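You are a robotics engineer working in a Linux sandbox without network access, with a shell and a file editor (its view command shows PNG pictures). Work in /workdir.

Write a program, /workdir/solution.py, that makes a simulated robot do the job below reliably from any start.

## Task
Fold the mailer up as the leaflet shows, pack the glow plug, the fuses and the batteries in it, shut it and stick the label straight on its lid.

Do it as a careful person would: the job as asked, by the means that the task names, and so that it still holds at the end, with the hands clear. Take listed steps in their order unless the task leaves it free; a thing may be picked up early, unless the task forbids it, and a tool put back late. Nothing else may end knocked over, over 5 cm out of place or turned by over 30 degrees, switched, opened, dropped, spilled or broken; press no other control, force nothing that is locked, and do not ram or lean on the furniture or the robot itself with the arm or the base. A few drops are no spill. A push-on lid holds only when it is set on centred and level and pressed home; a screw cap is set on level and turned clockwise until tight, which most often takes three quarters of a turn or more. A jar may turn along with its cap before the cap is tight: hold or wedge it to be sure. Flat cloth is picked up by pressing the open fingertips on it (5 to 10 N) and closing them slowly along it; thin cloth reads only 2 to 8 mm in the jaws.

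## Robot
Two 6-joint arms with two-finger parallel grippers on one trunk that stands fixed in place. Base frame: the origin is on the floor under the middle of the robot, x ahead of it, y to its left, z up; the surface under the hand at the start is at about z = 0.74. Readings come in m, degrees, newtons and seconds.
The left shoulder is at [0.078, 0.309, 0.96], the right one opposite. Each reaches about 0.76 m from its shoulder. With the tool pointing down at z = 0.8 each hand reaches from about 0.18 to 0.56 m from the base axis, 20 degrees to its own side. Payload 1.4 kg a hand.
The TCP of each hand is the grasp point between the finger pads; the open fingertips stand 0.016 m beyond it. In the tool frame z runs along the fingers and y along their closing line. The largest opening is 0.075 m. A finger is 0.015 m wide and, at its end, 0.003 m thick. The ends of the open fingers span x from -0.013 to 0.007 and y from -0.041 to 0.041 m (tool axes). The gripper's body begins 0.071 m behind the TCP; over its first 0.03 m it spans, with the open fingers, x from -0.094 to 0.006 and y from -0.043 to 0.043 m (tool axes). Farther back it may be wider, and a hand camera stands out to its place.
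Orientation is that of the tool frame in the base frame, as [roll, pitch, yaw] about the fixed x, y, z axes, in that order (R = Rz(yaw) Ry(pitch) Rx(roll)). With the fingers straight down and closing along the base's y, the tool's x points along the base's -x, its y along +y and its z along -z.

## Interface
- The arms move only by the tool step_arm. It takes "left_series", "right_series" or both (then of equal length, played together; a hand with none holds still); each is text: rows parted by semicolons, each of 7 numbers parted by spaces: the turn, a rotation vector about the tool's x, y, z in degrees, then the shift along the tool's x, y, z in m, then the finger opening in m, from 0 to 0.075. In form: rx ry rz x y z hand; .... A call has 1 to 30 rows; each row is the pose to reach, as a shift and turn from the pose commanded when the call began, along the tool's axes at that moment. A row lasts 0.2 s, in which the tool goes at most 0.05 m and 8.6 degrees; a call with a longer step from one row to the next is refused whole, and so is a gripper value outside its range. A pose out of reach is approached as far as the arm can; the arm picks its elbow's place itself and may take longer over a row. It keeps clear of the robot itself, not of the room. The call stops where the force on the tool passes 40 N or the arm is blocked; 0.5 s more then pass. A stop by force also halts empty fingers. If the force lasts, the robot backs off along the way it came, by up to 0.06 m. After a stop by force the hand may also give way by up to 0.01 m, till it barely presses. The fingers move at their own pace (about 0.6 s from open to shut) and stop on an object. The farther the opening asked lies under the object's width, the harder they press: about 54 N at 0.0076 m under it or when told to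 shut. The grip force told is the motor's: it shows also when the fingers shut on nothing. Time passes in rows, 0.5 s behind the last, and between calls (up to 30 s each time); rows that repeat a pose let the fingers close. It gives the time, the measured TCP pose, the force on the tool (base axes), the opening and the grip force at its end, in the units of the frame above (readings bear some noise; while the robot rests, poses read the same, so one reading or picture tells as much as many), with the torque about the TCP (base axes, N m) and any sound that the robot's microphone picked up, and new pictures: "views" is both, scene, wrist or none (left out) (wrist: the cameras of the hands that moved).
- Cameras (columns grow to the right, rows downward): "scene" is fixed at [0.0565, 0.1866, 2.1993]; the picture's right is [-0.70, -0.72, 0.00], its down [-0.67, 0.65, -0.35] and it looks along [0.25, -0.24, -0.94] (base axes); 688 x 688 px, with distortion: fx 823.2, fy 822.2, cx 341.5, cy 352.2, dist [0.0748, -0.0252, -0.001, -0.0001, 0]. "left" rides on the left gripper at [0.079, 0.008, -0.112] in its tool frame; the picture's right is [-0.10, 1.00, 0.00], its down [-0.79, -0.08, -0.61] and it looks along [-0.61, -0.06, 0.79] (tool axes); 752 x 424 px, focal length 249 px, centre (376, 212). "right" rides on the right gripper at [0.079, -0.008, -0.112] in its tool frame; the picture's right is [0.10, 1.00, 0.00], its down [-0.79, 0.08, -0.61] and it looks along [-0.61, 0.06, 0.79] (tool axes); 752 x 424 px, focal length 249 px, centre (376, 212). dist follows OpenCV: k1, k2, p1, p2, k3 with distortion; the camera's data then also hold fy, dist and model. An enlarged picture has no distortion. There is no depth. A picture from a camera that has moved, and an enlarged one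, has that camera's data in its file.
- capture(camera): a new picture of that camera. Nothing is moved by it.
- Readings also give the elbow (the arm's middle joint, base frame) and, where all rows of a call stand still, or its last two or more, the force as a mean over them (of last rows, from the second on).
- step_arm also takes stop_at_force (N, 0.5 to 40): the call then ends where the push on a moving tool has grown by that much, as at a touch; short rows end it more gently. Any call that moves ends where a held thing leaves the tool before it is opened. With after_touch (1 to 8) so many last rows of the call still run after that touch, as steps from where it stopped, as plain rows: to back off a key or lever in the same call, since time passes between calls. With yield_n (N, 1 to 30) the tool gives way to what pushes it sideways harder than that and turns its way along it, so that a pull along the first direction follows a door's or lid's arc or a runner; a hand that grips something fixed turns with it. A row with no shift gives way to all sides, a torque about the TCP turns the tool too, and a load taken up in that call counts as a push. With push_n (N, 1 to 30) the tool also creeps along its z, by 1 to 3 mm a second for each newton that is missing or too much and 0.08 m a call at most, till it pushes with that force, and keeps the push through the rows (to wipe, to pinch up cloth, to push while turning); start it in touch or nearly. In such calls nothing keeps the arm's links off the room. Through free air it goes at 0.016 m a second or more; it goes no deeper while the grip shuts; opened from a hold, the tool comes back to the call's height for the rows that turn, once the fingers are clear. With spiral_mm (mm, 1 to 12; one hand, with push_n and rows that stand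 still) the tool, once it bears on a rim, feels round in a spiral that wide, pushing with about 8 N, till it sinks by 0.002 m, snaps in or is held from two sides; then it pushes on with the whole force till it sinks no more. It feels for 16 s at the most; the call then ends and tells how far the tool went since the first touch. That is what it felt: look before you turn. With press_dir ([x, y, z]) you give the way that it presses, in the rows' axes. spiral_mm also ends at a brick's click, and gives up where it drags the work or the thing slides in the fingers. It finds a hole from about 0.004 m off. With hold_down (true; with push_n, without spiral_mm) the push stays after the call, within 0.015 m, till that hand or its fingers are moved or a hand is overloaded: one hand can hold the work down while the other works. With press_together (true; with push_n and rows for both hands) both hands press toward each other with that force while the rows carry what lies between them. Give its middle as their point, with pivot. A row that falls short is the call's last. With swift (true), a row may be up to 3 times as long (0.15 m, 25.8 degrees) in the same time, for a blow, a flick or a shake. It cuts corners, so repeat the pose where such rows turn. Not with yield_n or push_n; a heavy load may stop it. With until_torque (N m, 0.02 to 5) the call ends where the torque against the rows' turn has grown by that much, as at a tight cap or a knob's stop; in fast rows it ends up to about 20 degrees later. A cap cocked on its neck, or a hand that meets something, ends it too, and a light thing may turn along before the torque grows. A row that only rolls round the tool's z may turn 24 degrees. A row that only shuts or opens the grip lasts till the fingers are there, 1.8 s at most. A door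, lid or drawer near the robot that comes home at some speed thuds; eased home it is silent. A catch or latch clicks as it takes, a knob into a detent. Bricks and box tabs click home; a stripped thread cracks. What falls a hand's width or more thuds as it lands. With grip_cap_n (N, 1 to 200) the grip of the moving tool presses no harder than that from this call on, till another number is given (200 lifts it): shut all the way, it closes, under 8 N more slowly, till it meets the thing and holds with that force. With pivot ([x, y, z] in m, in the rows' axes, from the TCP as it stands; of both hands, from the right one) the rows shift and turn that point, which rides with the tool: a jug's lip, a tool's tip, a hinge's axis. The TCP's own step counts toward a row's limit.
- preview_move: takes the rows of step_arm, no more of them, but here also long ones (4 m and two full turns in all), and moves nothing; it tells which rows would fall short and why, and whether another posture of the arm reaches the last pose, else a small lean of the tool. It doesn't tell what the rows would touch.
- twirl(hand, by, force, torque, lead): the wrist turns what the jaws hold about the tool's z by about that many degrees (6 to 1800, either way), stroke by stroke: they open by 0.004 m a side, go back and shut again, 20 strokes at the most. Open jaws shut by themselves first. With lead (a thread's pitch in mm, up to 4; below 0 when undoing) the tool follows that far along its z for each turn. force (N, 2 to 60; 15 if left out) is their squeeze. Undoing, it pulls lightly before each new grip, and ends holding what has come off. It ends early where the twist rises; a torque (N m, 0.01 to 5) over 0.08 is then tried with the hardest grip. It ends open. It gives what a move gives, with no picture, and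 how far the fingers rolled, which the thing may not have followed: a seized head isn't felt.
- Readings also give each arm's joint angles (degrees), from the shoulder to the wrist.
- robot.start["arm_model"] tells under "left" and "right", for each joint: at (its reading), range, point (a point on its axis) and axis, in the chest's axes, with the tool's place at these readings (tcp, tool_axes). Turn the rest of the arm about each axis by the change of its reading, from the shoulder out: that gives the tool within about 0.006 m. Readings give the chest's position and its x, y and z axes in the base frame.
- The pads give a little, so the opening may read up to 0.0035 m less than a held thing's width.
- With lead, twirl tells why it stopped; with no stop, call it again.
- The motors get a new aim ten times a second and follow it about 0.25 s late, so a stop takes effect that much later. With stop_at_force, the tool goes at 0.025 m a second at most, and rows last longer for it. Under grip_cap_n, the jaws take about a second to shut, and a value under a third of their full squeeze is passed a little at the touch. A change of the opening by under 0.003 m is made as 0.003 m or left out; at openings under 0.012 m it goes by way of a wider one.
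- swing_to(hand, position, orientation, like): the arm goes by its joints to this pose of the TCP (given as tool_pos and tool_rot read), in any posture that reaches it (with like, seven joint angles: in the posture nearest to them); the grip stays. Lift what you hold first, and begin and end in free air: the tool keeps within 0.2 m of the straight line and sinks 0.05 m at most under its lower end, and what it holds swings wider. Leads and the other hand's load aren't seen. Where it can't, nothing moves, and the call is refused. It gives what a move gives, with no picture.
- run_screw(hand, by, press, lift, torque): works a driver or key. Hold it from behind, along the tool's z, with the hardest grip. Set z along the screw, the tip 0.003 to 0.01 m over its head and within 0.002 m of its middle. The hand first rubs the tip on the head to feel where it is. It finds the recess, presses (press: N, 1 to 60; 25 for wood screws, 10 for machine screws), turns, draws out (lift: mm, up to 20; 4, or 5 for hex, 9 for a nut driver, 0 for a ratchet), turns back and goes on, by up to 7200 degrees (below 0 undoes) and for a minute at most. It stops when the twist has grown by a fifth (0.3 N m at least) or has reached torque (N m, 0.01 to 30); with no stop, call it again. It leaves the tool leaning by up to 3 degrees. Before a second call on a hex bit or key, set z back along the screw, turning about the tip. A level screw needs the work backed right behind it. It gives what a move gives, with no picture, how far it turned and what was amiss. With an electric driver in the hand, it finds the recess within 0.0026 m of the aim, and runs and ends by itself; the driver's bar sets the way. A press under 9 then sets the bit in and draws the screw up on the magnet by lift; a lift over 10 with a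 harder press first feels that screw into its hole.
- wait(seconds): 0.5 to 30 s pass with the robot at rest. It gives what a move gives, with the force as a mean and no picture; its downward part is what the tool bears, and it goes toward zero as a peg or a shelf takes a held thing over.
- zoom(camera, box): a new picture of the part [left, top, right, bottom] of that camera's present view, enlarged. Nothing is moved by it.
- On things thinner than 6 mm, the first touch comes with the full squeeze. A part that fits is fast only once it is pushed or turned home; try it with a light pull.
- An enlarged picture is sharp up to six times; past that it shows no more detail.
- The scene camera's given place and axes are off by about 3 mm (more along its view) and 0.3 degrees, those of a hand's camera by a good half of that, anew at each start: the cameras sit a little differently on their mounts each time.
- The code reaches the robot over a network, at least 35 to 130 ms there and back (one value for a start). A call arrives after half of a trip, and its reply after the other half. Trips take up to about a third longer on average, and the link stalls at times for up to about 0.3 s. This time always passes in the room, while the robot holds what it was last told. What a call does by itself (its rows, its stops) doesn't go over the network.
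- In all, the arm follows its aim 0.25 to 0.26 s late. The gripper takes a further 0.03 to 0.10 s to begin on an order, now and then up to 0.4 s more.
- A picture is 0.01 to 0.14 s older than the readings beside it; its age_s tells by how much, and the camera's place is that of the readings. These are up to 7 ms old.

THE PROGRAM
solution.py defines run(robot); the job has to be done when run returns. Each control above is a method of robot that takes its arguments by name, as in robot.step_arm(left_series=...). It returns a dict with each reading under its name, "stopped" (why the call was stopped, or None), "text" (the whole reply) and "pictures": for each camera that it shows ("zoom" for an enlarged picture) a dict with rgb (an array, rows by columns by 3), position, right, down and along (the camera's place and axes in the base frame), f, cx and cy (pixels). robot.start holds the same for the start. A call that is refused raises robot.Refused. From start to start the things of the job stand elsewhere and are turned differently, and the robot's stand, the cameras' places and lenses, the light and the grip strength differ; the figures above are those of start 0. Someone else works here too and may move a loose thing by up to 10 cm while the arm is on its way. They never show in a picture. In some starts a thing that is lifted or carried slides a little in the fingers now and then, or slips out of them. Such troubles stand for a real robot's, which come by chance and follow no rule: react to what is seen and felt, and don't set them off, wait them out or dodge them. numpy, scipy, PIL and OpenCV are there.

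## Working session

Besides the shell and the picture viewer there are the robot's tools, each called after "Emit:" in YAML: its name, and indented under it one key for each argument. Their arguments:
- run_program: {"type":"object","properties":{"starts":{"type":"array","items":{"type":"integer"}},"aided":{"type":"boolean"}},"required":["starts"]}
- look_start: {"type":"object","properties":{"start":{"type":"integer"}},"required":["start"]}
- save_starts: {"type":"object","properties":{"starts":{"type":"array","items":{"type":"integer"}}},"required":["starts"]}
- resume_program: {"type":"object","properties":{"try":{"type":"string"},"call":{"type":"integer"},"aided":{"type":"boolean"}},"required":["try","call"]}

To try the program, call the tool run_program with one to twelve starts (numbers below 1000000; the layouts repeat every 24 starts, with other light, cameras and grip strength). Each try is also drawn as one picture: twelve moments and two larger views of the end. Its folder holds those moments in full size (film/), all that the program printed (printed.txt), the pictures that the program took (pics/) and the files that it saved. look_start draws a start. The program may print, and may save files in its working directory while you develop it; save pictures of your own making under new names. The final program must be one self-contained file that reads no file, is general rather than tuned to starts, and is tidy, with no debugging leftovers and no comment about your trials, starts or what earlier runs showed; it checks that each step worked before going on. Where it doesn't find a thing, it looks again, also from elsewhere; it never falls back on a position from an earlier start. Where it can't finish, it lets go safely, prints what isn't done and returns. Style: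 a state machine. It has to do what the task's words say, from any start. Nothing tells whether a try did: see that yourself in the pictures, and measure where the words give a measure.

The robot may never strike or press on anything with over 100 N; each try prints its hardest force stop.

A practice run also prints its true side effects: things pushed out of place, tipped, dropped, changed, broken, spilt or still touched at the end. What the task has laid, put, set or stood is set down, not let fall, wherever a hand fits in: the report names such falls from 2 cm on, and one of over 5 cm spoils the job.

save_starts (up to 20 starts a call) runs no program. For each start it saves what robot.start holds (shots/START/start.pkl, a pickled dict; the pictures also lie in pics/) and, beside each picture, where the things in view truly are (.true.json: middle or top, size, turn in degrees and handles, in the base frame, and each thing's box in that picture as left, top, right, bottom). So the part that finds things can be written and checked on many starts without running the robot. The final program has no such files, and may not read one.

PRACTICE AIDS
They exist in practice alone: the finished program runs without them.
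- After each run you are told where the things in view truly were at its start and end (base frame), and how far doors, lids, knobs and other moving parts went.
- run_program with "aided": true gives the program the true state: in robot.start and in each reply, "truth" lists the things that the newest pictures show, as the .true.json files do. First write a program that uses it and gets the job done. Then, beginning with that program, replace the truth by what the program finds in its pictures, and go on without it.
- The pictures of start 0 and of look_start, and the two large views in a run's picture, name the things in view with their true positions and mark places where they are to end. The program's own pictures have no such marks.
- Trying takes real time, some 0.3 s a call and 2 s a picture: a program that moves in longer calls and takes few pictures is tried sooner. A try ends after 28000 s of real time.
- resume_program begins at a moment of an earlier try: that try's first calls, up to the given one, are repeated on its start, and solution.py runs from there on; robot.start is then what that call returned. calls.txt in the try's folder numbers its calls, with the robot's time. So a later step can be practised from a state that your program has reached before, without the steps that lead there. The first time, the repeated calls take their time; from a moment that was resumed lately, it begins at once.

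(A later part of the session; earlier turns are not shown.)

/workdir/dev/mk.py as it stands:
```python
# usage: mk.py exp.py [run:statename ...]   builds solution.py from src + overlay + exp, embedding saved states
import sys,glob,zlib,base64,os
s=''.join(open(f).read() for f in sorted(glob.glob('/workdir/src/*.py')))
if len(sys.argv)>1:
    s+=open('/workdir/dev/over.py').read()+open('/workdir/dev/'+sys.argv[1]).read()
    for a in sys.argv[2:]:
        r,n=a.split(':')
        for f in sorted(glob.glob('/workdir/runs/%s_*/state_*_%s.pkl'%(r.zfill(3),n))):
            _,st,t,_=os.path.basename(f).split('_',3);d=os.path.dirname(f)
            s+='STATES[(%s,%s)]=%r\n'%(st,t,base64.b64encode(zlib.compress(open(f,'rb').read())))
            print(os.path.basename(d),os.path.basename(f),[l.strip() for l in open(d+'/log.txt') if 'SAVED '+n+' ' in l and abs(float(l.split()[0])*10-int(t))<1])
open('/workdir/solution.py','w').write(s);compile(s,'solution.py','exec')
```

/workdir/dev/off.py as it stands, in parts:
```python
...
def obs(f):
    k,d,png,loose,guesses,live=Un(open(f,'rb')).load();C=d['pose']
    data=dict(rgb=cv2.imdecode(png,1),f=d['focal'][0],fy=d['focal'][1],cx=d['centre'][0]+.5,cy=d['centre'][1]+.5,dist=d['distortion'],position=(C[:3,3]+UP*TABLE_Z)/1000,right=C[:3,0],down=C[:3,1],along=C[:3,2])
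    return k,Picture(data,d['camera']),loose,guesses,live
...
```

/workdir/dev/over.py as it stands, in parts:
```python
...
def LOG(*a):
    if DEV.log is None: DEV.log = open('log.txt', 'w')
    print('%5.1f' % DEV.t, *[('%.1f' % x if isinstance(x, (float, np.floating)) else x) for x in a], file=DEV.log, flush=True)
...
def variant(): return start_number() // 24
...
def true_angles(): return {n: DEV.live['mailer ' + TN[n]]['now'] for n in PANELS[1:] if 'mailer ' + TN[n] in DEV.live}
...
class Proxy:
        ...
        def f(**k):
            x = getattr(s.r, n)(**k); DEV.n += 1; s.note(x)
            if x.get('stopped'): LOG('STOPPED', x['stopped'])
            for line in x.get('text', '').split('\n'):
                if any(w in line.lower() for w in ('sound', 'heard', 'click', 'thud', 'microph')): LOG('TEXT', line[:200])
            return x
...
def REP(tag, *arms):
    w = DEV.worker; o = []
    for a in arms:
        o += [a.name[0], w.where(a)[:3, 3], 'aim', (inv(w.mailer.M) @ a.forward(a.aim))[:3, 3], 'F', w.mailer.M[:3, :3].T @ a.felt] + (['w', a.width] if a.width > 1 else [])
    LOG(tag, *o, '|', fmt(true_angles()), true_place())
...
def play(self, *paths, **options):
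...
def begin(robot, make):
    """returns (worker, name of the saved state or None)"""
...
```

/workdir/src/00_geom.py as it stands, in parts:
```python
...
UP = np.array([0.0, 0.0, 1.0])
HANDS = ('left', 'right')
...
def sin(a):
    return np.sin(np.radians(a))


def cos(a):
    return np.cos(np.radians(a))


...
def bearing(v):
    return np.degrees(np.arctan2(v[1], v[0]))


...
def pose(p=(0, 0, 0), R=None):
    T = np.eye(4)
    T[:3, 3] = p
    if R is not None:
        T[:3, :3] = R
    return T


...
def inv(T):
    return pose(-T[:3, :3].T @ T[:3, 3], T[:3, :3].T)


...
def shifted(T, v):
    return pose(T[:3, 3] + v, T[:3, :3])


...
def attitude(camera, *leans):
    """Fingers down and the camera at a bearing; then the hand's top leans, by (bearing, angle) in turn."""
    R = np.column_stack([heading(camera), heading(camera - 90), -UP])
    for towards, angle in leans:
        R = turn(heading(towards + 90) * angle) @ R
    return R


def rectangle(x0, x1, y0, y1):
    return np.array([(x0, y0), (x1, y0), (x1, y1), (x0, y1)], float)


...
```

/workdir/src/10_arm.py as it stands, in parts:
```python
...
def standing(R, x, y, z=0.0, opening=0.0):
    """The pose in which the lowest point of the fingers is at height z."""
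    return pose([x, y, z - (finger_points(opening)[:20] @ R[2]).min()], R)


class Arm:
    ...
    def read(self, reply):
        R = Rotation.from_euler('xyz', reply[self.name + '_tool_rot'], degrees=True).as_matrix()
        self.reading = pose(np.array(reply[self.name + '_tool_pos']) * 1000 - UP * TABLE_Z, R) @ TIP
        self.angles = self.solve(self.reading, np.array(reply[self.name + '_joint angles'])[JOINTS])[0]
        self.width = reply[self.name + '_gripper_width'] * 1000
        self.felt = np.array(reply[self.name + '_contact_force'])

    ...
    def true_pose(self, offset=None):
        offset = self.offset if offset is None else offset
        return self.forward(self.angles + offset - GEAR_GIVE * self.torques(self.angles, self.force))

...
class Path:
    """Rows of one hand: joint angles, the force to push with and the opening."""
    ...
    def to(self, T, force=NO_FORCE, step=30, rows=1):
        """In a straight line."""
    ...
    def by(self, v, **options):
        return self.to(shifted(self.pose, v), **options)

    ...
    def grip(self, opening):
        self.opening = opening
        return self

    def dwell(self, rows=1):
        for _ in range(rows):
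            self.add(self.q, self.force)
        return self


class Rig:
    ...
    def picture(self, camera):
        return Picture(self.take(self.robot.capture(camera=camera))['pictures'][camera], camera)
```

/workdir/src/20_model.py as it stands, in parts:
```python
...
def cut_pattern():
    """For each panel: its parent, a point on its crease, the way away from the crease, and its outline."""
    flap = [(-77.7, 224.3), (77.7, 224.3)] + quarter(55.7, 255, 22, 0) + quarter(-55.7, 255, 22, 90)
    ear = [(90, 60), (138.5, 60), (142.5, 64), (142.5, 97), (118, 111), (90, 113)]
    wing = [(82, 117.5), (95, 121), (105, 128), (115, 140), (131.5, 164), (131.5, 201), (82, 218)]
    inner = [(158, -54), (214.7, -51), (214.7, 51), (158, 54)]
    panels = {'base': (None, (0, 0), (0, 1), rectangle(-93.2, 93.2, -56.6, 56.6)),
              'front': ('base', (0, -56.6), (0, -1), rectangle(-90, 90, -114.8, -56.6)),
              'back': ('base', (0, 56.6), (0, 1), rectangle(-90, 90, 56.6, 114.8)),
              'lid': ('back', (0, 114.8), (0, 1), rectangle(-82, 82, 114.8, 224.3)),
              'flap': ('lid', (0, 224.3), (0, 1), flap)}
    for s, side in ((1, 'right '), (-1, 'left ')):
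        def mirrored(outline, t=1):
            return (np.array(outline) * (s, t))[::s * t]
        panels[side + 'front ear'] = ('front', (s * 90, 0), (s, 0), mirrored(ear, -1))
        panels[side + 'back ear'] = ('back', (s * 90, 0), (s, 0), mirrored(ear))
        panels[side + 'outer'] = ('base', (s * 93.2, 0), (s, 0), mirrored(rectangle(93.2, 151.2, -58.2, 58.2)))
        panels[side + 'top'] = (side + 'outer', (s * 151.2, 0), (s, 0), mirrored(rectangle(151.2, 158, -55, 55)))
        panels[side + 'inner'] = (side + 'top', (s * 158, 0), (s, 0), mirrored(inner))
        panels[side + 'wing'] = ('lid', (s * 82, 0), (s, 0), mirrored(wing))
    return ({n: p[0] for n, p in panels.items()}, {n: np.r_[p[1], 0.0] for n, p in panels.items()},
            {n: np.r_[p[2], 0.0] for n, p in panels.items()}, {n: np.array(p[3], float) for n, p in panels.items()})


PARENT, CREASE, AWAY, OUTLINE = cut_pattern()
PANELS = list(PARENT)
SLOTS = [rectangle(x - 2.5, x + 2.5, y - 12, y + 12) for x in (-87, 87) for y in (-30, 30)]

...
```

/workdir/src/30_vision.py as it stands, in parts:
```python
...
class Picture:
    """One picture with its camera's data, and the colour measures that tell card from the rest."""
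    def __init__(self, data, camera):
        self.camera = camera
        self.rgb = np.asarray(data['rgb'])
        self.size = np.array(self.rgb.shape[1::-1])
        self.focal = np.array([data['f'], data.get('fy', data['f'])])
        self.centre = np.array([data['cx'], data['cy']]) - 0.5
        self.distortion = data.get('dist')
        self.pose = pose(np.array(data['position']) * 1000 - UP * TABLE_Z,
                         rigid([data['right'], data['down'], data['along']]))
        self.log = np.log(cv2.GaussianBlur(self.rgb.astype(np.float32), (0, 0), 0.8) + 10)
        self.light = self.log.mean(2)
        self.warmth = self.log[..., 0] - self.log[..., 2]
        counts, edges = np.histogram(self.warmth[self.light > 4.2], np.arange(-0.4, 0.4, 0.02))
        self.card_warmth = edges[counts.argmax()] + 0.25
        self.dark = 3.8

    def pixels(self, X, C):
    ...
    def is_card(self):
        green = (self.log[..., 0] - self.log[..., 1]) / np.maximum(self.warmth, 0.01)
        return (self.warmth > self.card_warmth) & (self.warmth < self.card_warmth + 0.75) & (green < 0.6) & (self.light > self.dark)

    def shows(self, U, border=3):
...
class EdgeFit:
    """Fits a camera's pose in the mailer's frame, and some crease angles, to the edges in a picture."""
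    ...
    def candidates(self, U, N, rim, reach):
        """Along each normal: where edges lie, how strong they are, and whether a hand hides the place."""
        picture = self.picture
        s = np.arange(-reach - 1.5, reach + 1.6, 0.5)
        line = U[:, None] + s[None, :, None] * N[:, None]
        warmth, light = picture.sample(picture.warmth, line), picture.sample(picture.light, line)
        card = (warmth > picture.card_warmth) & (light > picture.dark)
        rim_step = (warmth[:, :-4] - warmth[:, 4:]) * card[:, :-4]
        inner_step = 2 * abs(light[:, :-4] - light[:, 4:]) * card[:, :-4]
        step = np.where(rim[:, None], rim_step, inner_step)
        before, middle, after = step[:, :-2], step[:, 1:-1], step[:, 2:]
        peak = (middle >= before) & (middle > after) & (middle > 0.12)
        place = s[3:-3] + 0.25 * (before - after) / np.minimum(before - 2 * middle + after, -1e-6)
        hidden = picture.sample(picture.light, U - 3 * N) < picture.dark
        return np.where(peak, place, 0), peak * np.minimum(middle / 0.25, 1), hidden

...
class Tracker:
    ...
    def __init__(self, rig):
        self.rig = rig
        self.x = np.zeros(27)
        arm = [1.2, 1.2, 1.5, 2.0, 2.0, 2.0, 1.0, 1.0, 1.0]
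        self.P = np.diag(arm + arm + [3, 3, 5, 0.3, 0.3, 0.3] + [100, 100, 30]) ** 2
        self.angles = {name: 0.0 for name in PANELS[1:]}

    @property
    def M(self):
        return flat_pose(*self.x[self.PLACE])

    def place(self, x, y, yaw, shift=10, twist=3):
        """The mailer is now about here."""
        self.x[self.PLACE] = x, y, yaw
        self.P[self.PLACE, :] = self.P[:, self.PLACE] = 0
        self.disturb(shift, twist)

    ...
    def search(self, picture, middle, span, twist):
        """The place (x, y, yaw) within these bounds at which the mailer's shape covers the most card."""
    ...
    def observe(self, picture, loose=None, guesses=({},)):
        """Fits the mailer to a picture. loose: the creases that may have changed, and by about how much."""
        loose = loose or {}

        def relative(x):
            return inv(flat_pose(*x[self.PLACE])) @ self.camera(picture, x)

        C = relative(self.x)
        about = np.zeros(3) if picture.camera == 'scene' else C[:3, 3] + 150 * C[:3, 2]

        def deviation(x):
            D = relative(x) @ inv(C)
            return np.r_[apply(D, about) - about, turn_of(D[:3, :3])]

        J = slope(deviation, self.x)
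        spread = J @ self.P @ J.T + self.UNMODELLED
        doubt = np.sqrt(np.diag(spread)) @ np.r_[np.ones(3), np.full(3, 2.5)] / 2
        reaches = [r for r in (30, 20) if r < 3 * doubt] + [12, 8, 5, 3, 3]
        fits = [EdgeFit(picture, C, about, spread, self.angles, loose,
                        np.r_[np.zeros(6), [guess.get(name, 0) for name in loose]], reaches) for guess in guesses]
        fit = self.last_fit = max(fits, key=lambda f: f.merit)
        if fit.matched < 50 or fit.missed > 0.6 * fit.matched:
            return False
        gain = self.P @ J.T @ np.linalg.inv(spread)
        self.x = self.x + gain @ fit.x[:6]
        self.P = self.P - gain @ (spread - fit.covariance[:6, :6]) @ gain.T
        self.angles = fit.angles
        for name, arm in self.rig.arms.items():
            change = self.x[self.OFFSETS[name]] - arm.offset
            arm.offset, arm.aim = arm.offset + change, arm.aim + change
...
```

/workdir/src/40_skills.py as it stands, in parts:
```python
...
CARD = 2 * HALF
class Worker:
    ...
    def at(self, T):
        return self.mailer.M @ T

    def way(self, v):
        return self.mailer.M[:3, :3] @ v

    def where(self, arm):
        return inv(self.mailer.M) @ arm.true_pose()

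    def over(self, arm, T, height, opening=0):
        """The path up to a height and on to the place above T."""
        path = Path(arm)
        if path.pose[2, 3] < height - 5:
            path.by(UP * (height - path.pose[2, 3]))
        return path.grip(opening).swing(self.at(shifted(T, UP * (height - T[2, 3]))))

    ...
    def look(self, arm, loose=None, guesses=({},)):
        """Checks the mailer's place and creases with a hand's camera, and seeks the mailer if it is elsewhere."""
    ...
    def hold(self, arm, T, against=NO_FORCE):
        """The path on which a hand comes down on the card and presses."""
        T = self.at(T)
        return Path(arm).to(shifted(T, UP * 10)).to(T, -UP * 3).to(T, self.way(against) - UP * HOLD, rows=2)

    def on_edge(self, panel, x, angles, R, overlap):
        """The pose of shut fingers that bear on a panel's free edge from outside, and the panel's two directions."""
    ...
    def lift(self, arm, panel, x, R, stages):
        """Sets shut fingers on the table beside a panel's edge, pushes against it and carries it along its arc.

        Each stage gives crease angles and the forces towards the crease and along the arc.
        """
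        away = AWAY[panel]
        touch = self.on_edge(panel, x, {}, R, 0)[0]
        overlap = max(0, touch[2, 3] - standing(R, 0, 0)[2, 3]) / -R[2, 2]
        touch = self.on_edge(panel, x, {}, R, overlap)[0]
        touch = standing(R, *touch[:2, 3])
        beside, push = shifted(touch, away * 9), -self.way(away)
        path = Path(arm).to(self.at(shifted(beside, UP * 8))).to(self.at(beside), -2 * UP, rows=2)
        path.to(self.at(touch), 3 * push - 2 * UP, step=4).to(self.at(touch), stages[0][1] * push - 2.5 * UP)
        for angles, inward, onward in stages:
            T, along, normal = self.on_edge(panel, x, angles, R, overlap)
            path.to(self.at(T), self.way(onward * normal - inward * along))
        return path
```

View /workdir/dev/a.png

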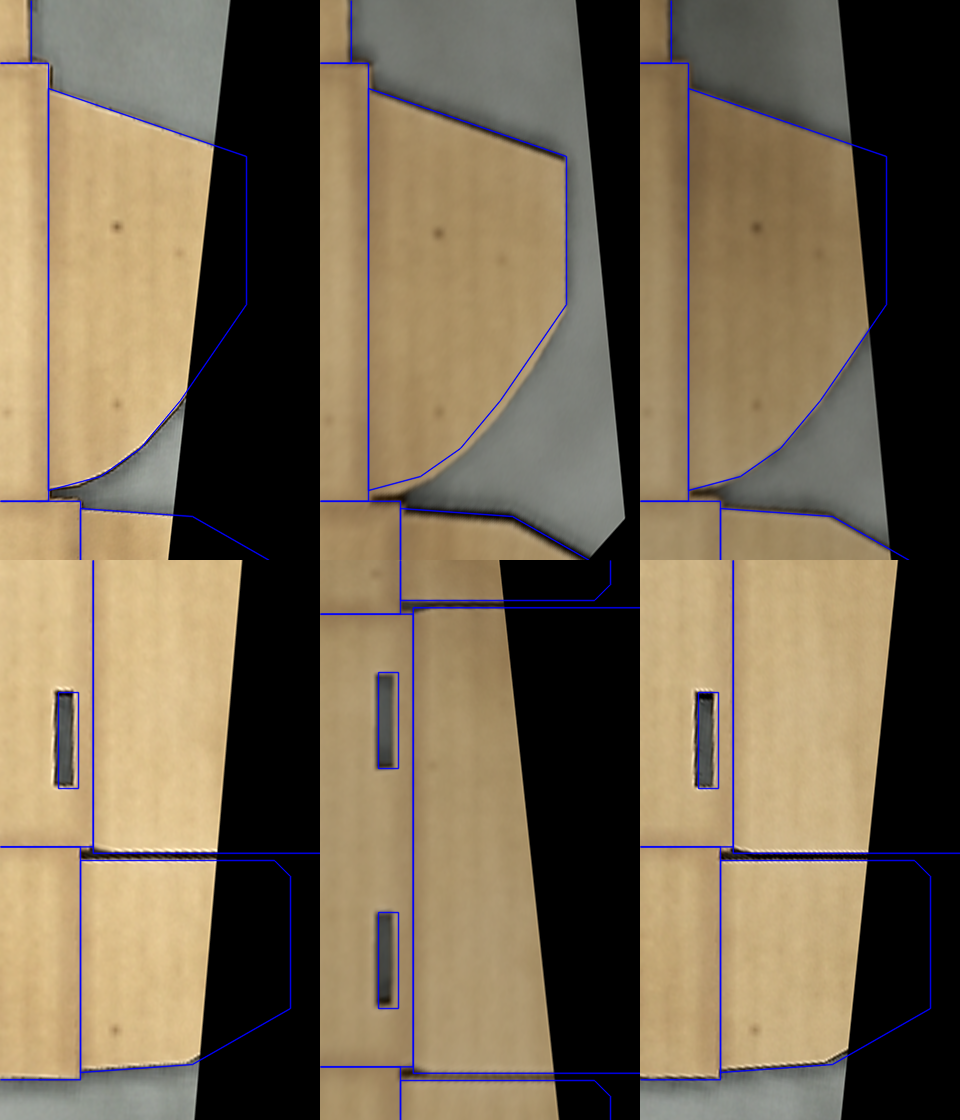

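```bash
cd /workdir; python3 - <<'E'
s=open('src/20_model.py').read()
s=s.replace("(82, 117.5), (95, 121), (105, 128), (115, 140), (131.5, 164)","(82, 117), (95, 120.3), (105, 127.3), (115, 139), (131.5, 163.5)")
s=s.replace("rectangle(x - 2.5, x + 2.5, y - 12, y + 12) for x in (-87, 87)","rectangle(x - 2.2, x + 2.2, y - 12, y + 12) for x in (-86.2, 86.2)")
open('src/20_model.py','w').write(s)
s=open('src/30_vision.py').read()
s=s.replace("        self.dark = 3.8\n","        self.dark = 3.8 if camera == 'scene' else np.percentile(self.light[320:380, 330:420], 85) + 0.2\n")
s=s.replace("""        self.angles = {name: 0.0 for name in PANELS[1:]}
""","""        self.angles = {name: 0.0 for name in PANELS[1:]}
        self.postures = {name: arm.angles for name, arm in rig.arms.items()}
""")
s=s.replace("""        loose = loose or {}

""","""        loose = loose or {}
        if picture.camera in HANDS:
            now, joints = self.rig.arms[picture.camera].angles, self.OFFSETS[picture.camera]
            moved, self.postures[picture.camera] = abs(now - self.postures[picture.camera]), now
            self.P[joints, joints] += np.diag(np.minimum(0.1 + 0.012 * moved + 0.008 * moved.max(), 0.9) ** 2)

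""")
s=s.replace("""        doubt = np.sqrt(np.diag(spread)) @ np.r_[np.ones(3), np.full(3, 2.5)] / 2
        reaches = [r for r in (30, 20) if r < 3 * doubt] + [12, 8, 5, 3, 3]
        fits = [EdgeFit(picture, C, about, spread, self.angles, loose,
                        np.r_[np.zeros(6), [guess.get(name, 0) for name in loose]], reaches) for guess in guesses]
""","""        fits = [EdgeFit(picture, C, about, spread, self.angles, loose,
                        np.r_[np.zeros(6), [guess.get(name, 0) for name in loose]], reaches + [8, 5, 3, 3])
                for guess in guesses for reaches in ([12], [40, 30, 20, 12])]
""")
open('src/30_vision.py','w').write(s)
s=open('src/40_skills.py').read()
a=s.index("        beside, push = shifted")
s=s[:a]+'''        beside, push = shifted(touch, away * 8), -self.way(away) * stages[0][1]
        path = Path(arm).to(self.at(shifted(beside, UP * 8))).to(self.at(beside), -2 * UP, rows=2)
        self.rig.play(path.to(self.at(touch), push - 2 * UP, rows=3).dwell())
        error = self.where(arm)[:3, 3] - touch[:3, 3]
        LOG('touch', error)
        path = Path(arm)
        for angles, inward, onward in stages:
            T, along, normal = self.on_edge(panel, x, angles, R, overlap)
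            path.to(self.at(shifted(T, error)), self.way(onward * normal - inward * along))
        return path
'''
open('src/40_skills.py','w').write(s)
E
cat > dev/t8.py <<'E'
exec(open('/workdir/dev/off.py').read())
k=None
for i in (1,2,3,4,6,8,9,10,11,14,15,18,19):
    k2,p,loose,g,live=obs('/workdir/runs/018_start44/obs/%03d.pkl'%i)
    if k is None: k=k2;k.postures={n:a.angles for n,a in k.rig.arms.items()}
    for n,a in k.rig.arms.items(): a.angles=k2.rig.arms[n].angles
    t=time.time();ok=k.observe(p);f=k.last_fit;print(i,p.camera,ok,'%.2f %.2f'%(p.dark,time.time()-t),f.matched,f.missed,f.x,k.x[24:],k.x[:6],k.x[9:15])
E
python3 dev/t8.py
cat > dev/x1.py <<'E'
def survey(w):
    k=w.mailer;P=w.rig.robot.start['pictures'];p=Picture(P['scene'],'scene');k.place(450,0,0);k.place(*k.search(p,(450,0,0),200,180),6,3);k.observe(p)
    for h in HANDS: k.observe(Picture(P[h],h))
def experiment(robot):
    w,name=begin(robot,Worker);v=variant();k=w.mailer;rig=w.rig;A=k.angles
    survey(w)
    F,B=w.left,w.right;c=0;x=35
    def off(arm,d):
        rig.play(Path(arm).by(w.way(d)*12).by(w.way(d)*12+UP*15))
    def loop(panel,lifter,holder,H,plans):
        R=attitude(c);T=w.on_edge(panel,x,{},R,0)[0]
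        rig.play(w.over(holder,H,50),w.over(lifter,shifted(T,AWAY[panel]*12),40))
        w.look(holder);w.look(lifter)
        rig.play(w.hold(holder,H,AWAY[panel]*4));REP('hold',holder)
        for lean,angs,N,Tn in plans:
            R=attitude(c,(bearing(AWAY[panel]),lean));a0=k.angles[panel]
            st=[({panel:a0+a},N,Tn*min(1,a/14)) for a in angs]
            p=w.lift(lifter,panel,x,R,st);rig.play(p);REP('lifted %s'%panel,lifter)
            off(lifter,AWAY[panel]);k.angles[panel]=a0+5
            w.look(lifter,{panel:20},[{panel:d} for d in(-5,10,30)])
        rig.play(Path(holder).to(w.at(H),rows=2).by(UP*40))
    P=[(0,(8,16,26,36),9,5),(0,(18,40),9,6),(0,(18,40),13,6),(-5,(18,40),9,6),(0,(18,40),6,6)][v]
    loop('flap',B,F,standing(attitude(c,(-90,28)),x,165,CARD),[P,P])
    rig.play(w.over(B,pose([x,200,0],attitude(c)),70),w.over(F,pose([x,-100,0],attitude(c)),70))
    loop('front',F,B,standing(attitude(c,(90,28)),x,20,CARD),[P,P])
E
python3 dev/mk.py x1.py;python3 dev/dry.py 20 | tail -3
```

```text
1 scene True 3.80 0.15 463 55 [-3.3 -0.3  2.8 -0.   0.1 -0.3] [436.7  26.3 169.2] [0. 0. 0. 0. 0. 0.] [0. 0. 0. 0. 0. 0.]
2 left True 4.54 0.16 445 16 [-6.1 -4.  -2.6 -3.3 -0.6 -1.9] [432.4  29.5 169.4] [ 0.7  1.2 -0.7  0.9  3.  -1.1] [0. 0. 0. 0. 0. 0.]
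3 right True 4.09 0.16 441 24 [-2.6 -5.4  4.  -1.5  1.3 -0.9] [433.2  29.4 169.4] [ 0.7  1.3 -0.8  0.9  3.  -1. ] [ 0.1 -0.5 -0.4 -1.  -0.2  0.9]
4 left True 4.59 0.12 250 11 [-7.4 -6.2  3.6 -1.5  0.   0. ] [430.   33.3 169.4] [-0.   0.7 -1.   2.6  4.  -2. ] [ 0.8 -0.6 -0.2 -1.  -0.3  1.6]
6 right True 4.13 0.13 196 25 [ 3.6  1.6  1.5 -0.6  0.3  0.1] [430.7  33.  169.6] [-0.1  0.8 -1.2  2.7  4.  -1.8] [ 0.4 -1.4  0.6 -1.5 -0.7  1. ]
8 left True 4.60 0.13 245 10 [-1.2  1.9 -0.2  0.1 -0.3 -0.1] [430.1  33.6 169.6] [-0.   0.9 -1.5  2.8  3.9 -1.8] [ 0.5 -1.5  0.7 -1.5 -0.7  1. ]
9 right True 4.17 0.14 188 27 [ 0.6  0.3  0.9 -0.1  0.1  0. ] [430.1  33.5 169.6] [-0.   1.  -1.5  2.8  3.9 -1.7] [ 0.5 -1.6  0.8 -1.5 -0.7  1. ]
10 left True 4.45 0.15 264 23 [-0.7  5.4 -0.7  0.9  0.2  0.1] [429.9  33.6 169.7] [ 0.3  1.  -1.5  2.4  3.2 -1.4] [ 0.5 -1.6  0.8 -1.5 -0.7  1. ]
11 right True 4.05 0.13 346 13 [-1.6  0.5 -2.5  0.1  0.1 -0.3] [429.8  33.4 169.7] [ 0.3  1.  -1.5  2.4  3.2 -1.3] [ 0.3 -1.4  0.9 -1.9 -0.6  1. ]
14 left True 4.37 0.13 212 14 [ 0.4  1.4  0.3  0.3 -0.  -0.3] [429.8  33.5 169.7] [ 0.4  1.  -1.4  2.4  3.  -1.4] [ 0.3 -1.4  0.9 -1.9 -0.6  1. ]
15 right True 4.25 0.14 183 23 [-0.5  4.5 -4.7  0.9  0.1 -0.3] [429.9  33.4 169.7] [ 0.4  1.  -1.5  2.4  3.  -1.4] [ 0.1 -1.   1.2 -1.8 -0.1  0.8]
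18 left True 4.42 0.13 210 12 [ 0.1  0.2 -0.   0.1 -0.  -0.1] [429.9  33.3 169.7] [ 0.4  1.  -1.5  2.4  2.9 -1.5] [ 0.1 -1.   1.2 -1.8 -0.1  0.8]
19 right True 4.15 0.13 188 17 [-0.2 -0.5  0.5 -0.1  0.1 -0. ] [430.   33.4 169.7] [ 0.4  1.  -1.5  2.4  2.9 -1.5] [ 0.1 -1.1  1.1 -1.9 -0.1  0.8]
 26.4 lifted front
 29.8 touch [-0.  0.  0.]
 31.2 lifted front
```

```bash
cd /workdir; python3 - <<'E'
s=open('src/30_vision.py').read()
s=s.replace("np.percentile(self.light[320:380, 330:420], 85) + 0.2","np.median(self.light[300:380, 320:430]) + 0.35")
s=s.replace("& (self.light > self.dark)\n","& (self.light > 3.8)\n").replace("(light > picture.dark)\n        rim","(light > 3.8)\n        rim")
open('src/30_vision.py','w').write(s)
E
python3 dev/t8.py | cut -c1-40; python3 dev/mk.py x1.py
```

```text
1 scene True 3.80 0.16 463 55 [-3.3 -0.3
2 left True 4.05 0.15 447 17 [-6.1 -4.  
3 right True 3.59 0.16 443 24 [-2.6 -5.4
4 left True 4.13 0.13 248 17 [-7.4 -6.1 
6 right True 3.71 0.12 200 29 [ 3.9  1.7
8 left True 4.15 0.11 248 15 [-1.2  1.9 
9 right True 3.75 0.11 188 38 [ 0.5  0.3
10 left True 4.17 0.11 262 26 [-0.7  5.4
11 right True 3.73 0.12 343 16 [-1.7  0.
14 left True 4.11 0.11 213 18 [ 0.5  1.4
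15 right True 3.88 0.11 187 23 [-0.6  4.
18 left True 4.16 0.12 211 16 [ 0.1  0.2
19 right True 3.78 0.12 190 21 [-0.2 -0.
```

Emit:
run_program:
  starts: [20,44,68,92]
  aided: true

```text
start 20: the program ran to its end; ended at 41 s after 27 calls; force stops 0; side effects: none; picture: runs/019_start20/film.png
truly, at the start (base frame, m): mailer middle [0.43, 0.029, 0.741], turned 169.0 degrees; glow plug middle [0.342, 0.237, 0.749], turned 74.0 degrees; mailer inside top [0.43, 0.025, 0.743], turned 169.0 degrees; fuses middle [0.62, 0.158, 0.748], turned -116.0 degrees; batteries middle [0.474, 0.239, 0.748], turned -46.0 degrees; label middle [0.425, -0.518, 0.815], turned -54.0 degrees; mailer right front ear middle [0.333, 0.133, 0.741], turned to -0.0 degrees (shut 90.0, open 0.0); mailer front wall middle [0.446, 0.112, 0.741], turned to 0.0 degrees (shut 90.0, open 0.0); mailer right back ear middle [0.302, -0.032, 0.741], turned to 0.0 degrees (shut 90.0, open 0.0); mailer right lid wing middle [0.297, -0.119, 0.741], turned to 0.0 degrees (shut 90.0, open 0.0); mailer right outer wall middle [0.31, 0.052, 0.741], turned to -0.0 degrees (shut 90.0, open 0.0); mailer right wall top middle [0.278, 0.058, 0.741], turned to -0.0 degrees (shut 90.0, open 0.0); mailer right inner wall middle [0.247, 0.064, 0.741], turned to -0.0 degrees (shut 90.0, open 0.0); mailer lid middle [0.398, -0.138, 0.741], turned to -0.0 degrees (shut 90.0, open 0.0); mailer back wall middle [0.414, -0.056, 0.741], turned to -0.0 degrees (shut 90.0, open 0.0); mailer left front ear middle [0.559, 0.09, 0.741], turned to -0.0 degrees (shut 90.0, open 0.0)
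truly, at the end (base frame, m): mailer middle [0.43, 0.029, 0.742], turned 169.0 degrees; glow plug middle [0.342, 0.237, 0.749], turned 74.0 degrees; mailer inside top [0.429, 0.025, 0.743], turned 169.0 degrees; fuses middle [0.62, 0.158, 0.748], turned -116.0 degrees; batteries middle [0.474, 0.239, 0.748], turned -46.0 degrees; label middle [0.425, -0.518, 0.815], turned -54.0 degrees; mailer front wall middle [0.445, 0.112, 0.747], turned to 11.9 degrees (shut 90.0, open 0.0); mailer back wall middle [0.413, -0.056, 0.742], turned to 0.0 degrees (shut 90.0, open 0.0); mailer right front ear middle [0.333, 0.132, 0.747], turned to 0.0 degrees (shut 90.0, open 0.0); mailer right outer wall middle [0.309, 0.052, 0.742], turned to 0.0 degrees (shut 90.0, open 0.0); mailer right back ear middle [0.301, -0.033, 0.742], turned to 0.0 degrees (shut 90.0, open 0.0); mailer right wall top middle [0.277, 0.058, 0.742], turned to -0.0 degrees (shut 90.0, open 0.0); mailer lid middle [0.398, -0.138, 0.742], turned to -0.0 degrees (shut 90.0, open 0.0); mailer right inner wall middle [0.246, 0.064, 0.742], turned to -0.0 degrees (shut 90.0, open 0.0); mailer left front ear middle [0.558, 0.089, 0.747], turned to 0.0 degrees (shut 90.0, open 0.0); mailer left outer wall middle [0.55, 0.005, 0.742], turned to 0.0 degrees (shut 90.0, open 0.0)
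truly, parts that move: mailer right front ear turns from 90 (shut) to 0 (open) degrees: -0 at the start, -0 to -0 on the way, 0 at the end; mailer front wall turns from 90 (shut) to 0 (open) degrees: 0 at the start, 0 to 31.2 on the way, 11.9 at the end; mailer right back ear turns from 90 (shut) to 0 (open) degrees: 0 at the start, 0 to 0 on the way, 0 at the end; mailer right lid wing turns from 90 (shut) to 0 (open) degrees: 0 at the start, 0 to 0.1 on the way, 0.1 at the end; mailer right outer wall turns from 90 (shut) to 0 (open) degrees: -0 at the start, -0 to -0 on the way, 0 at the end; mailer right wall top turns from 90 (shut) to 0 (open) degrees: -0 at the start, -0 to -0 on the way, -0 at the end; mailer right inner wall turns from 90 (shut) to 0 (open) degrees: -0 at the start, -0 to -0 on the way, -0 at the end; mailer lid turns from 90 (shut) to 0 (open) degrees: -0 at the start, -0 to -0 on the way, -0 at the end

start 44: the program ran to its end; ended at 38 s after 27 calls; force stops 0; side effects: none; picture: runs/019_start44/film.png
truly, at the start (base frame, m): mailer middle [0.43, 0.029, 0.741], turned 169.0 degrees; glow plug middle [0.342, 0.237, 0.749], turned 74.0 degrees; mailer inside top [0.43, 0.025, 0.743], turned 169.0 degrees; fuses middle [0.62, 0.158, 0.748], turned -116.0 degrees; batteries middle [0.474, 0.239, 0.748], turned -46.0 degrees; label middle [0.425, -0.518, 0.815], turned -54.0 degrees; mailer right lid wing middle [0.297, -0.119, 0.741], turned to 0.0 degrees (shut 90.0, open 0.0); mailer right back ear middle [0.302, -0.032, 0.741], turned to 0.0 degrees (shut 90.0, open 0.0); mailer lid middle [0.398, -0.138, 0.741], turned to -0.0 degrees (shut 90.0, open 0.0); mailer back wall middle [0.414, -0.056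, 0.741], turned to -0.0 degrees (shut 90.0, open 0.0); mailer tuck flap middle [0.383, -0.217, 0.741], turned to -0.0 degrees (shut 90.0, open 0.0); mailer right front ear middle [0.333, 0.133, 0.741], turned to -0.0 degrees (shut 90.0, open 0.0); mailer right outer wall middle [0.31, 0.052, 0.741], turned to -0.0 degrees (shut 90.0, open 0.0); mailer right wall top middle [0.278, 0.058, 0.741], turned to -0.0 degrees (shut 90.0, open 0.0); mailer right inner wall middle [0.247, 0.064, 0.741], turned to -0.0 degrees (shut 90.0, open 0.0); mailer left lid wing middle [0.5, -0.158, 0.741], turned to 0.0 degrees (shut 90.0, open 0.0)
truly, at the end (base frame, m): mailer middle [0.43, 0.031, 0.742], turned 169.0 degrees; glow plug middle [0.342, 0.237, 0.749], turned 74.0 degrees; mailer inside top [0.429, 0.027, 0.743], turned 169.0 degrees; fuses middle [0.62, 0.158, 0.748], turned -116.0 degrees; batteries middle [0.474, 0.239, 0.748], turned -46.0 degrees; label middle [0.425, -0.518, 0.815], turned -54.0 degrees; mailer front wall middle [0.446, 0.114, 0.749], turned to 14.6 degrees (shut 90.0, open 0.0); mailer back wall middle [0.414, -0.053, 0.742], turned to 0.0 degrees (shut 90.0, open 0.0); mailer right outer wall middle [0.309, 0.054, 0.742], turned to 0.0 degrees (shut 90.0, open 0.0); mailer right front ear middle [0.333, 0.135, 0.748], turned to 0.0 degrees (shut 90.0, open 0.0); mailer right back ear middle [0.301, -0.03, 0.742], turned to 0.0 degrees (shut 90.0, open 0.0); mailer right wall top middle [0.278, 0.061, 0.742], turned to -0.0 degrees (shut 90.0, open 0.0); mailer left front ear middle [0.558, 0.091, 0.748], turned to 0.0 degrees (shut 90.0, open 0.0); mailer lid middle [0.398, -0.135, 0.742], turned to -0.0 degrees (shut 90.0, open 0.0); mailer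 right inner wall middle [0.246, 0.067, 0.742], turned to -0.0 degrees (shut 90.0, open 0.0); mailer left outer wall middle [0.55, 0.008, 0.742], turned to 0.0 degrees (shut 90.0, open 0.0)
truly, parts that move: mailer right lid wing turns from 90 (shut) to 0 (open) degrees: 0 at the start, 0 to 0.1 on the way, 0.1 at the end; mailer right back ear turns from 90 (shut) to 0 (open) degrees: 0 at the start, 0 to 0 on the way, 0 at the end; mailer lid turns from 90 (shut) to 0 (open) degrees: -0 at the start, -0 to -0 on the way, -0 at the end; mailer back wall turns from 90 (shut) to 0 (open) degrees: -0 at the start, -0 to -0 on the way, 0 at the end; mailer tuck flap turns from 90 (shut) to 0 (open) degrees: -0 at the start, -0 to -0 on the way, 0 at the end; mailer right front ear turns from 90 (shut) to 0 (open) degrees: -0 at the start, -0 to -0 on the way, 0 at the end; mailer right outer wall turns from 90 (shut) to 0 (open) degrees: -0 at the start, -0 to -0 on the way, 0 at the end; mailer right wall top turns from 90 (shut) to 0 (open) degrees: -0 at the start, -0 to -0 on the way, -0 at the end

start 68: the program ran to its end; ended at 43 s after 27 calls; force stops 0; side effects: none; picture: runs/019_start68/film.png
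truly, at the start (base frame, m): mailer middle [0.43, 0.029, 0.741], turned 169.0 degrees; glow plug middle [0.342, 0.237, 0.749], turned 74.0 degrees; mailer inside top [0.43, 0.025, 0.743], turned 169.0 degrees; fuses middle [0.62, 0.158, 0.748], turned -116.0 degrees; batteries middle [0.474, 0.239, 0.748], turned -46.0 degrees; label middle [0.425, -0.518, 0.815], turned -54.0 degrees; mailer right lid wing middle [0.297, -0.119, 0.741], turned to 0.0 degrees (shut 90.0, open 0.0); mailer right back ear middle [0.302, -0.032, 0.741], turned to 0.0 degrees (shut 90.0, open 0.0); mailer right wall top middle [0.278, 0.058, 0.741], turned to -0.0 degrees (shut 90.0, open 0.0); mailer right outer wall middle [0.31, 0.052, 0.741], turned to -0.0 degrees (shut 90.0, open 0.0); mailer right inner wall middle [0.247, 0.064, 0.741], turned to -0.0 degrees (shut 90.0, open 0.0); mailer lid middle [0.398, -0.138, 0.741], turned to -0.0 degrees (shut 90.0, open 0.0); mailer back wall middle [0.414, -0.056, 0.741], turned to -0.0 degrees (shut 90.0, open 0.0); mailer tuck flap middle [0.383, -0.217, 0.741], turned to -0.0 degrees (shut 90.0, open 0.0); mailer right front ear middle [0.333, 0.133, 0.741], turned to -0.0 degrees (shut 90.0, open 0.0); mailer left lid wing middle [0.5, -0.158, 0.741], turned to 0.0 degrees (shut 90.0, open 0.0)
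truly, at the end (base frame, m): mailer middle [0.43, 0.031, 0.742], turned 169.0 degrees; glow plug middle [0.342, 0.237, 0.749], turned 74.0 degrees; mailer inside top [0.429, 0.027, 0.743], turned 169.0 degrees; fuses middle [0.62, 0.158, 0.748], turned -116.0 degrees; batteries middle [0.474, 0.239, 0.748], turned -46.0 degrees; label middle [0.425, -0.518, 0.815], turned -54.0 degrees; mailer front wall middle [0.445, 0.111, 0.755], turned to 28.5 degrees (shut 90.0, open 0.0); mailer back wall middle [0.414, -0.053, 0.742], turned to -0.0 degrees (shut 90.0, open 0.0); mailer right front ear middle [0.332, 0.132, 0.755], turned to 0.0 degrees (shut 90.0, open 0.0); mailer right outer wall middle [0.309, 0.054, 0.742], turned to 0.0 degrees (shut 90.0, open 0.0); mailer right back ear middle [0.301, -0.03, 0.742], turned to 0.1 degrees (shut 90.0, open 0.0); mailer right wall top middle [0.277, 0.06, 0.742], turned to -0.0 degrees (shut 90.0, open 0.0); mailer lid middle [0.398, -0.135, 0.742], turned to -0.0 degrees (shut 90.0, open 0.0); mailer left front ear middle [0.557, 0.089, 0.755], turned to 0.0 degrees (shut 90.0, open 0.0); mailer left outer wall middle [0.55, 0.008, 0.742], turned to 0.0 degrees (shut 90.0, open 0.0); mailer right inner wall middle [0.246, 0.066, 0.742], turned to -0.0 degrees (shut 90.0, open 0.0)
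truly, parts that move: mailer right lid wing turns from 90 (shut) to 0 (open) degrees: 0 at the start, 0 to 0.2 on the way, 0.2 at the end; mailer right back ear turns from 90 (shut) to 0 (open) degrees: 0 at the start, 0 to 0.1 on the way, 0.1 at the end; mailer right wall top turns from 90 (shut) to 0 (open) degrees: -0 at the start, -0 to -0 on the way, -0 at the end; mailer right outer wall turns from 90 (shut) to 0 (open) degrees: -0 at the start, -0 to -0 on the way, 0 at the end; mailer right inner wall turns from 90 (shut) to 0 (open) degrees: -0 at the start, -0 to -0 on the way, -0 at the end; mailer lid turns from 90 (shut) to 0 (open) degrees: -0 at the start, -0 to -0 on the way, -0 at the end; mailer back wall turns from 90 (shut) to 0 (open) degrees: -0 at the start, -0 to -0 on the way, -0 at the end; mailer tuck flap turns from 90 (shut) to 0 (open) degrees: -0 at the start, -0 to 58.2 on the way, 28.9 at the end

start 92: the program ran to its end; ended at 39 s after 27 calls; force stops 0; side effects: none; picture: runs/019_start92/film.png
truly, at the start (base frame, m): mailer middle [0.43, 0.029, 0.741], turned 169.0 degrees; glow plug middle [0.342, 0.237, 0.749], turned 74.0 degrees; mailer inside top [0.43, 0.025, 0.743], turned 169.0 degrees; fuses middle [0.62, 0.158, 0.748], turned -116.0 degrees; batteries middle [0.474, 0.239, 0.748], turned -46.0 degrees; label middle [0.425, -0.517, 0.815], turned -54.0 degrees; mailer right lid wing middle [0.297, -0.119, 0.741], turned to 0.0 degrees (shut 90.0, open 0.0); mailer right back ear middle [0.302, -0.032, 0.741], turned to 0.0 degrees (shut 90.0, open 0.0); mailer lid middle [0.399, -0.138, 0.741], turned to -0.0 degrees (shut 90.0, open 0.0); mailer right front ear middle [0.333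, 0.133, 0.741], turned to -0.0 degrees (shut 90.0, open 0.0); mailer back wall middle [0.414, -0.055, 0.741], turned to -0.0 degrees (shut 90.0, open 0.0); mailer front wall middle [0.446, 0.112, 0.741], turned to 0.0 degrees (shut 90.0, open 0.0); mailer tuck flap middle [0.383, -0.217, 0.741], turned to -0.0 degrees (shut 90.0, open 0.0); mailer right outer wall middle [0.31, 0.052, 0.741], turned to -0.0 degrees (shut 90.0, open 0.0); mailer right wall top middle [0.278, 0.058, 0.741], turned to -0.0 degrees (shut 90.0, open 0.0); mailer right inner wall middle [0.247, 0.064, 0.741], turned to -0.0 degrees (shut 90.0, open 0.0)
truly, at the end (base frame, m): mailer middle [0.43, 0.031, 0.742], turned 169.0 degrees; glow plug middle [0.342, 0.237, 0.749], turned 74.0 degrees; mailer inside top [0.429, 0.027, 0.743], turned 169.0 degrees; fuses middle [0.62, 0.158, 0.748], turned -116.0 degrees; batteries middle [0.474, 0.239, 0.748], turned -46.0 degrees; label middle [0.425, -0.517, 0.815], turned -54.0 degrees; mailer front wall middle [0.446, 0.115, 0.742], turned to 0.0 degrees (shut 90.0, open 0.0); mailer back wall middle [0.414, -0.053, 0.742], turned to 0.0 degrees (shut 90.0, open 0.0); mailer right outer wall middle [0.309, 0.054, 0.742], turned to 0.0 degrees (shut 90.0, open 0.0); mailer right front ear middle [0.333, 0.135, 0.742], turned to 0.0 degrees (shut 90.0, open 0.0); mailer right back ear middle [0.301, -0.03, 0.742], turned to 0.0 degrees (shut 90.0, open 0.0); mailer right wall top middle [0.278, 0.06, 0.742], turned to -0.0 degrees (shut 90.0, open 0.0); mailer lid middle [0.398, -0.136, 0.742], turned to -0.0 degrees (shut 90.0, open 0.0); mailer right inner wall middle [0.246, 0.066, 0.742], turned to -0.0 degrees (shut 90.0, open 0.0);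 mailer left front ear middle [0.558, 0.092, 0.742], turned to 0.0 degrees (shut 90.0, open 0.0); mailer left outer wall middle [0.55, 0.008, 0.742], turned to 0.0 degrees (shut 90.0, open 0.0)
truly, parts that move: mailer right lid wing turns from 90 (shut) to 0 (open) degrees: 0 at the start, 0 to 0.1 on the way, 0.1 at the end; mailer right back ear turns from 90 (shut) to 0 (open) degrees: 0 at the start, 0 to 0 on the way, 0 at the end; mailer lid turns from 90 (shut) to 0 (open) degrees: -0 at the start, -0 to -0 on the way, -0 at the end; mailer right front ear turns from 90 (shut) to 0 (open) degrees: -0 at the start, -0 to -0 on the way, 0 at the end; mailer back wall turns from 90 (shut) to 0 (open) degrees: -0 at the start, -0 to -0 on the way, 0 at the end; mailer front wall turns from 90 (shut) to 0 (open) degrees: 0 at the start, 0 to 0 on the way, 0 at the end; mailer tuck flap turns from 90 (shut) to 0 (open) degrees: -0 at the start, -0 to -0 on the way, 0 at the end; mailer right outer wall turns from 90 (shut) to 0 (open) degrees: -0 at the start, -0 to -0 on the way, 0 at the end
```

```bash
cd /workdir; for s in 20 44 68 92; do echo == $s; grep -E "touch|=|FAIL|Error|STOP" runs/019_start$s/log.txt | sed 's/  */ /g'; done
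```

```text
== 20
 9.6 touch [ 3.4 -2. 1.1]
 12.4 see6 r ok 177/42 d0,-0,0 fl=2(0)
 15.3 touch [ 3.3 -2.8 1.5]
 16.8 lifted flap r [ 25. 227.6 40.4] aim [ 38.3 267.2 32.4] F [-0.7 0.3 -0.9] | fl=3 @430,29,169 t0
 18.1 see7 r ok 172/42 d0,-0,0 fl=4(3)
 30.2 touch [ 3.3 3.3 -1. ]
 31.7 lifted front l [ 38.3 -86.1 29.2] aim [ 38.3 -104.2 33.5] F [-0.2 -1.1 -3.1] | fr=4 @429,27,169 t0
 33.0 see10 l ok 189/45 d-0,-0,0 fr=-1(4)
 35.8 touch [ 2.9 3. -1.3]
 37.3 lifted front l [ 37.6 -106.2 26.4] aim [ 37.9 -104.9 32.6] F [ 0. -9.9 -1.6] | fr=31 @429,28,169 t0
 38.5 see11 l ok 189/36 d-0,-0,0 fr=8(12)
== 44
 9.5 touch [ 6.2 -3.5 4. ]
 11.7 see6 r ok 163/66 d0,-0,0 fl=1(0)
 14.6 touch [ 7.3 -4.3 4.1]
 16.8 see7 r ok 162/69 d-0,-0,0 fl=2(0)
 28.4 touch [ 4.1 3.3 -0.6]
 29.5 lifted front l [ 38. -58. 38.9] aim [ 39.1 -101.8 37.2] F [ 0. 2. -1.3] | fr=3 @430,28,169 t0
 30.8 see10 l ok 189/39 d-0,-0,0 fr=-3(3)
 33.5 touch [ 2.9 3.1 -0.6]
 34.5 lifted front l [ 37.7 -104.4 30.3] aim [ 37.9 -103.8 34.6] F [ 0.7 -9.7 -0.4] | fr=34 @430,28,169 t0
 35.8 see11 l ok 193/39 d-0,-0,0 fr=11(15)
== 68
 12.5 touch [ 3.8 -3.4 4. ]
 13.8 lifted flap r [ 39. 264.7 37.1] aim [ 38.8 265.1 38.2] F [ 1.8 11.9 2.2] | fl=40 @430,28,169 t0
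 15.1 see6 r ok 159/75 d0,0,0 fl=16(17)
 17.9 touch [ 6.4 -4.6 3.7]
 19.0 lifted flap r [ 40.9 254.8 33.9] aim [ 41.4 255.8 33.6] F [1.5 9.7 5.3] | fl=58 @430,29,169 t0
 20.3 see7 r ok 150/66 d0,-0,0 fl=26(29)
 32.4 touch [ 4.9 4. -2.1]
 33.5 lifted front l [ 39.1 -107.2 23.4] aim [ 39.9 -101.1 35.6] F [ -0.5 -13.9 -0.5] | fr=25 @430,29,169 t0
 35.0 see10 l ok 191/25 d-0,-0,0 fr=6(10)
 37.9 touch [4.4 4.7 0.7]
 39.1 lifted front l [ 38.3 -94.5 34.7] aim [ 39.4 -97.5 37. ] F [ 0.5 -10.4 3.7] | fr=51 @430,29,169 t0
 40.4 see11 l ok 183/28 d-0,-0,0 fr=26(28)
== 92
 9.3 touch [ 4.9 -4.4 2.2]
 11.7 see6 r ok 151/67 d0,0,0 fl=3(0)
 14.6 touch [ 6. -5.9 2.4]
 17.1 see7 r ok 148/63 d0,0,0 fl=4(0)
 29.1 touch [2.1 3.2 0.3]
 31.6 see10 l ok 174/43 d-0,-0,0 fr=-5(0)
 34.3 touch [ 4.2 3.1 -0.4]
 36.6 see11 l ok 180/53 d0,-0,0 fr=-1(0)
```

```bash
cd /workdir; cat > dev/x2.py <<'E'
def survey(w):
    k=w.mailer;P=w.rig.robot.start['pictures'];p=Picture(P['scene'],'scene');k.place(450,0,0);k.place(*k.search(p,(450,0,0),200,180),6,3);k.observe(p)
    for h in HANDS: k.observe(Picture(P[h],h))
def experiment(robot):
    w,name=begin(robot,Worker);v=variant();k=w.mailer;rig=w.rig;A=k.angles
    survey(w)
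    F,B=w.left,w.right;c=0;x=35;u=np.array([0,1.,0])
    H=standing(attitude(c,(90,30)),x,40,CARD)
    rig.play(w.over(B,H,50),w.over(F,pose([x,-125,0],attitude(c)),40));w.look(B);w.look(F)
    rig.play(w.hold(B,H,-u*4))
    cfg=[[(0,0),(0,4),(75,4),(0,-3),(30,10)],[(0,8),(0,14),(0,25),(20,20),(75,4)]][v%2]
    for op,lean in cfg:
        R=attitude(c,(-90,lean));s=np.sign(R[:,1]@u);off=R[:,1]*s*(op/2 if op else -3)   # contact corner -> hand
        def P(th,r=0):
            p=np.array([x,-56.6-(58.2+r)*cos(th),58.2*sin(th)+(3 if op else 6)*max(0,sin(lean))])
            return w.at(pose(p+off,R))
        rig.play(Path(F).grip(op).to(shifted(P(0,10),UP*25)).dwell(2));w.look(F,{'front':1})
        rig.play(Path(F).to(shifted(P(0,8),UP*8)).to(P(0,8),-2*UP,rows=2).to(P(0),w.way(u)*13-2*UP,rows=3).dwell())
        e=(inv(k.M)@F.true_pose())[:3,3]-(inv(k.M)@P(0))[:3,3];Rt=w.where(F)[:3,:3]
        o=[]
        for N in (13,10,7,5,3.5):
            th=14;d=np.array([0,cos(th),-sin(th)]);n=np.array([0,sin(th),cos(th)])
            rig.play(Path(F).to(shifted(P(th),w.way(e)),w.way(N*d+(3.2+1.3*(N==13))*n)))
            a=true_angles().get('front',-99);p=w.where(F)[:3,3]-e-(inv(k.M)@P(0))[:3,3];f=k.M[:3,:3].T@F.felt
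            o.append('[N%.0f a%.0f creep%.1f in%.1f]'%(-f[1],a,p[2]-58.2*sin(a),p[1]-58.2*(1-cos(a))))
            if a<4 and p[2]>8: break
        rig.play(Path(F).to(shifted(P(0,10),UP*25)))
        LOG('CFG',op,lean,'true lean %.1f'%np.degrees(Rt[1,2]),e,*o,'rest',true_angles().get('front'))
E
python3 dev/mk.py x2.py;python3 dev/dry.py 20 44| cut -c1-80
```

```text
  0.0   see1 s ok 377/92 d1,-2,-0 
  0.0   see2 l ok 416/6 d-3,1,0 
  0.0   see3 r ok 491/18 d2,-0,0 
  9.2 CFG 0 0 true lean 0.0 [-0. -0.  0.] [N1 a-99 creep71.6 in-65.6] rest None
 14.2 CFG 0 4 true lean 4.0 [-0. -0.  0.] [N1 a-99 creep71.6 in-65.6] rest None
 19.6 CFG 75 4 true lean 4.0 [-0.  0.  0.] [N1 a-99 creep71.6 in-65.6] rest None
 25.0 CFG 0 -3 true lean -3.0 [-0. -0.  0.] [N1 a-99 creep71.6 in-65.6] rest Non
 30.4 CFG 30 10 true lean 10.0 [-0.  0.  0.] [N1 a-99 creep71.6 in-65.6] rest No
  0.0   see1 s ok 377/92 d1,-2,-0 
  0.0   see2 l ok 416/6 d-3,1,0 
  0.0   see3 r ok 491/18 d2,-0,0 
  9.2 CFG 0 8 true lean 8.0 [-0.  0.  0.] [N1 a-99 creep71.6 in-65.6] rest None
 14.2 CFG 0 14 true lean 13.9 [-0.  0.  0.] [N1 a-99 creep71.6 in-65.6] rest Non
 19.4 CFG 0 25 true lean 24.2 [-0.  0.  0.] [N1 a-99 creep71.6 in-65.6] rest Non
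 24.6 CFG 20 20 true lean 19.6 [-0.  0.  0.] [N1 a-99 creep71.6 in-65.6] rest No
 30.2 CFG 75 4 true lean 4.0 [-0.  0.  0.] [N1 a-99 creep71.6 in-65.6] rest None
```

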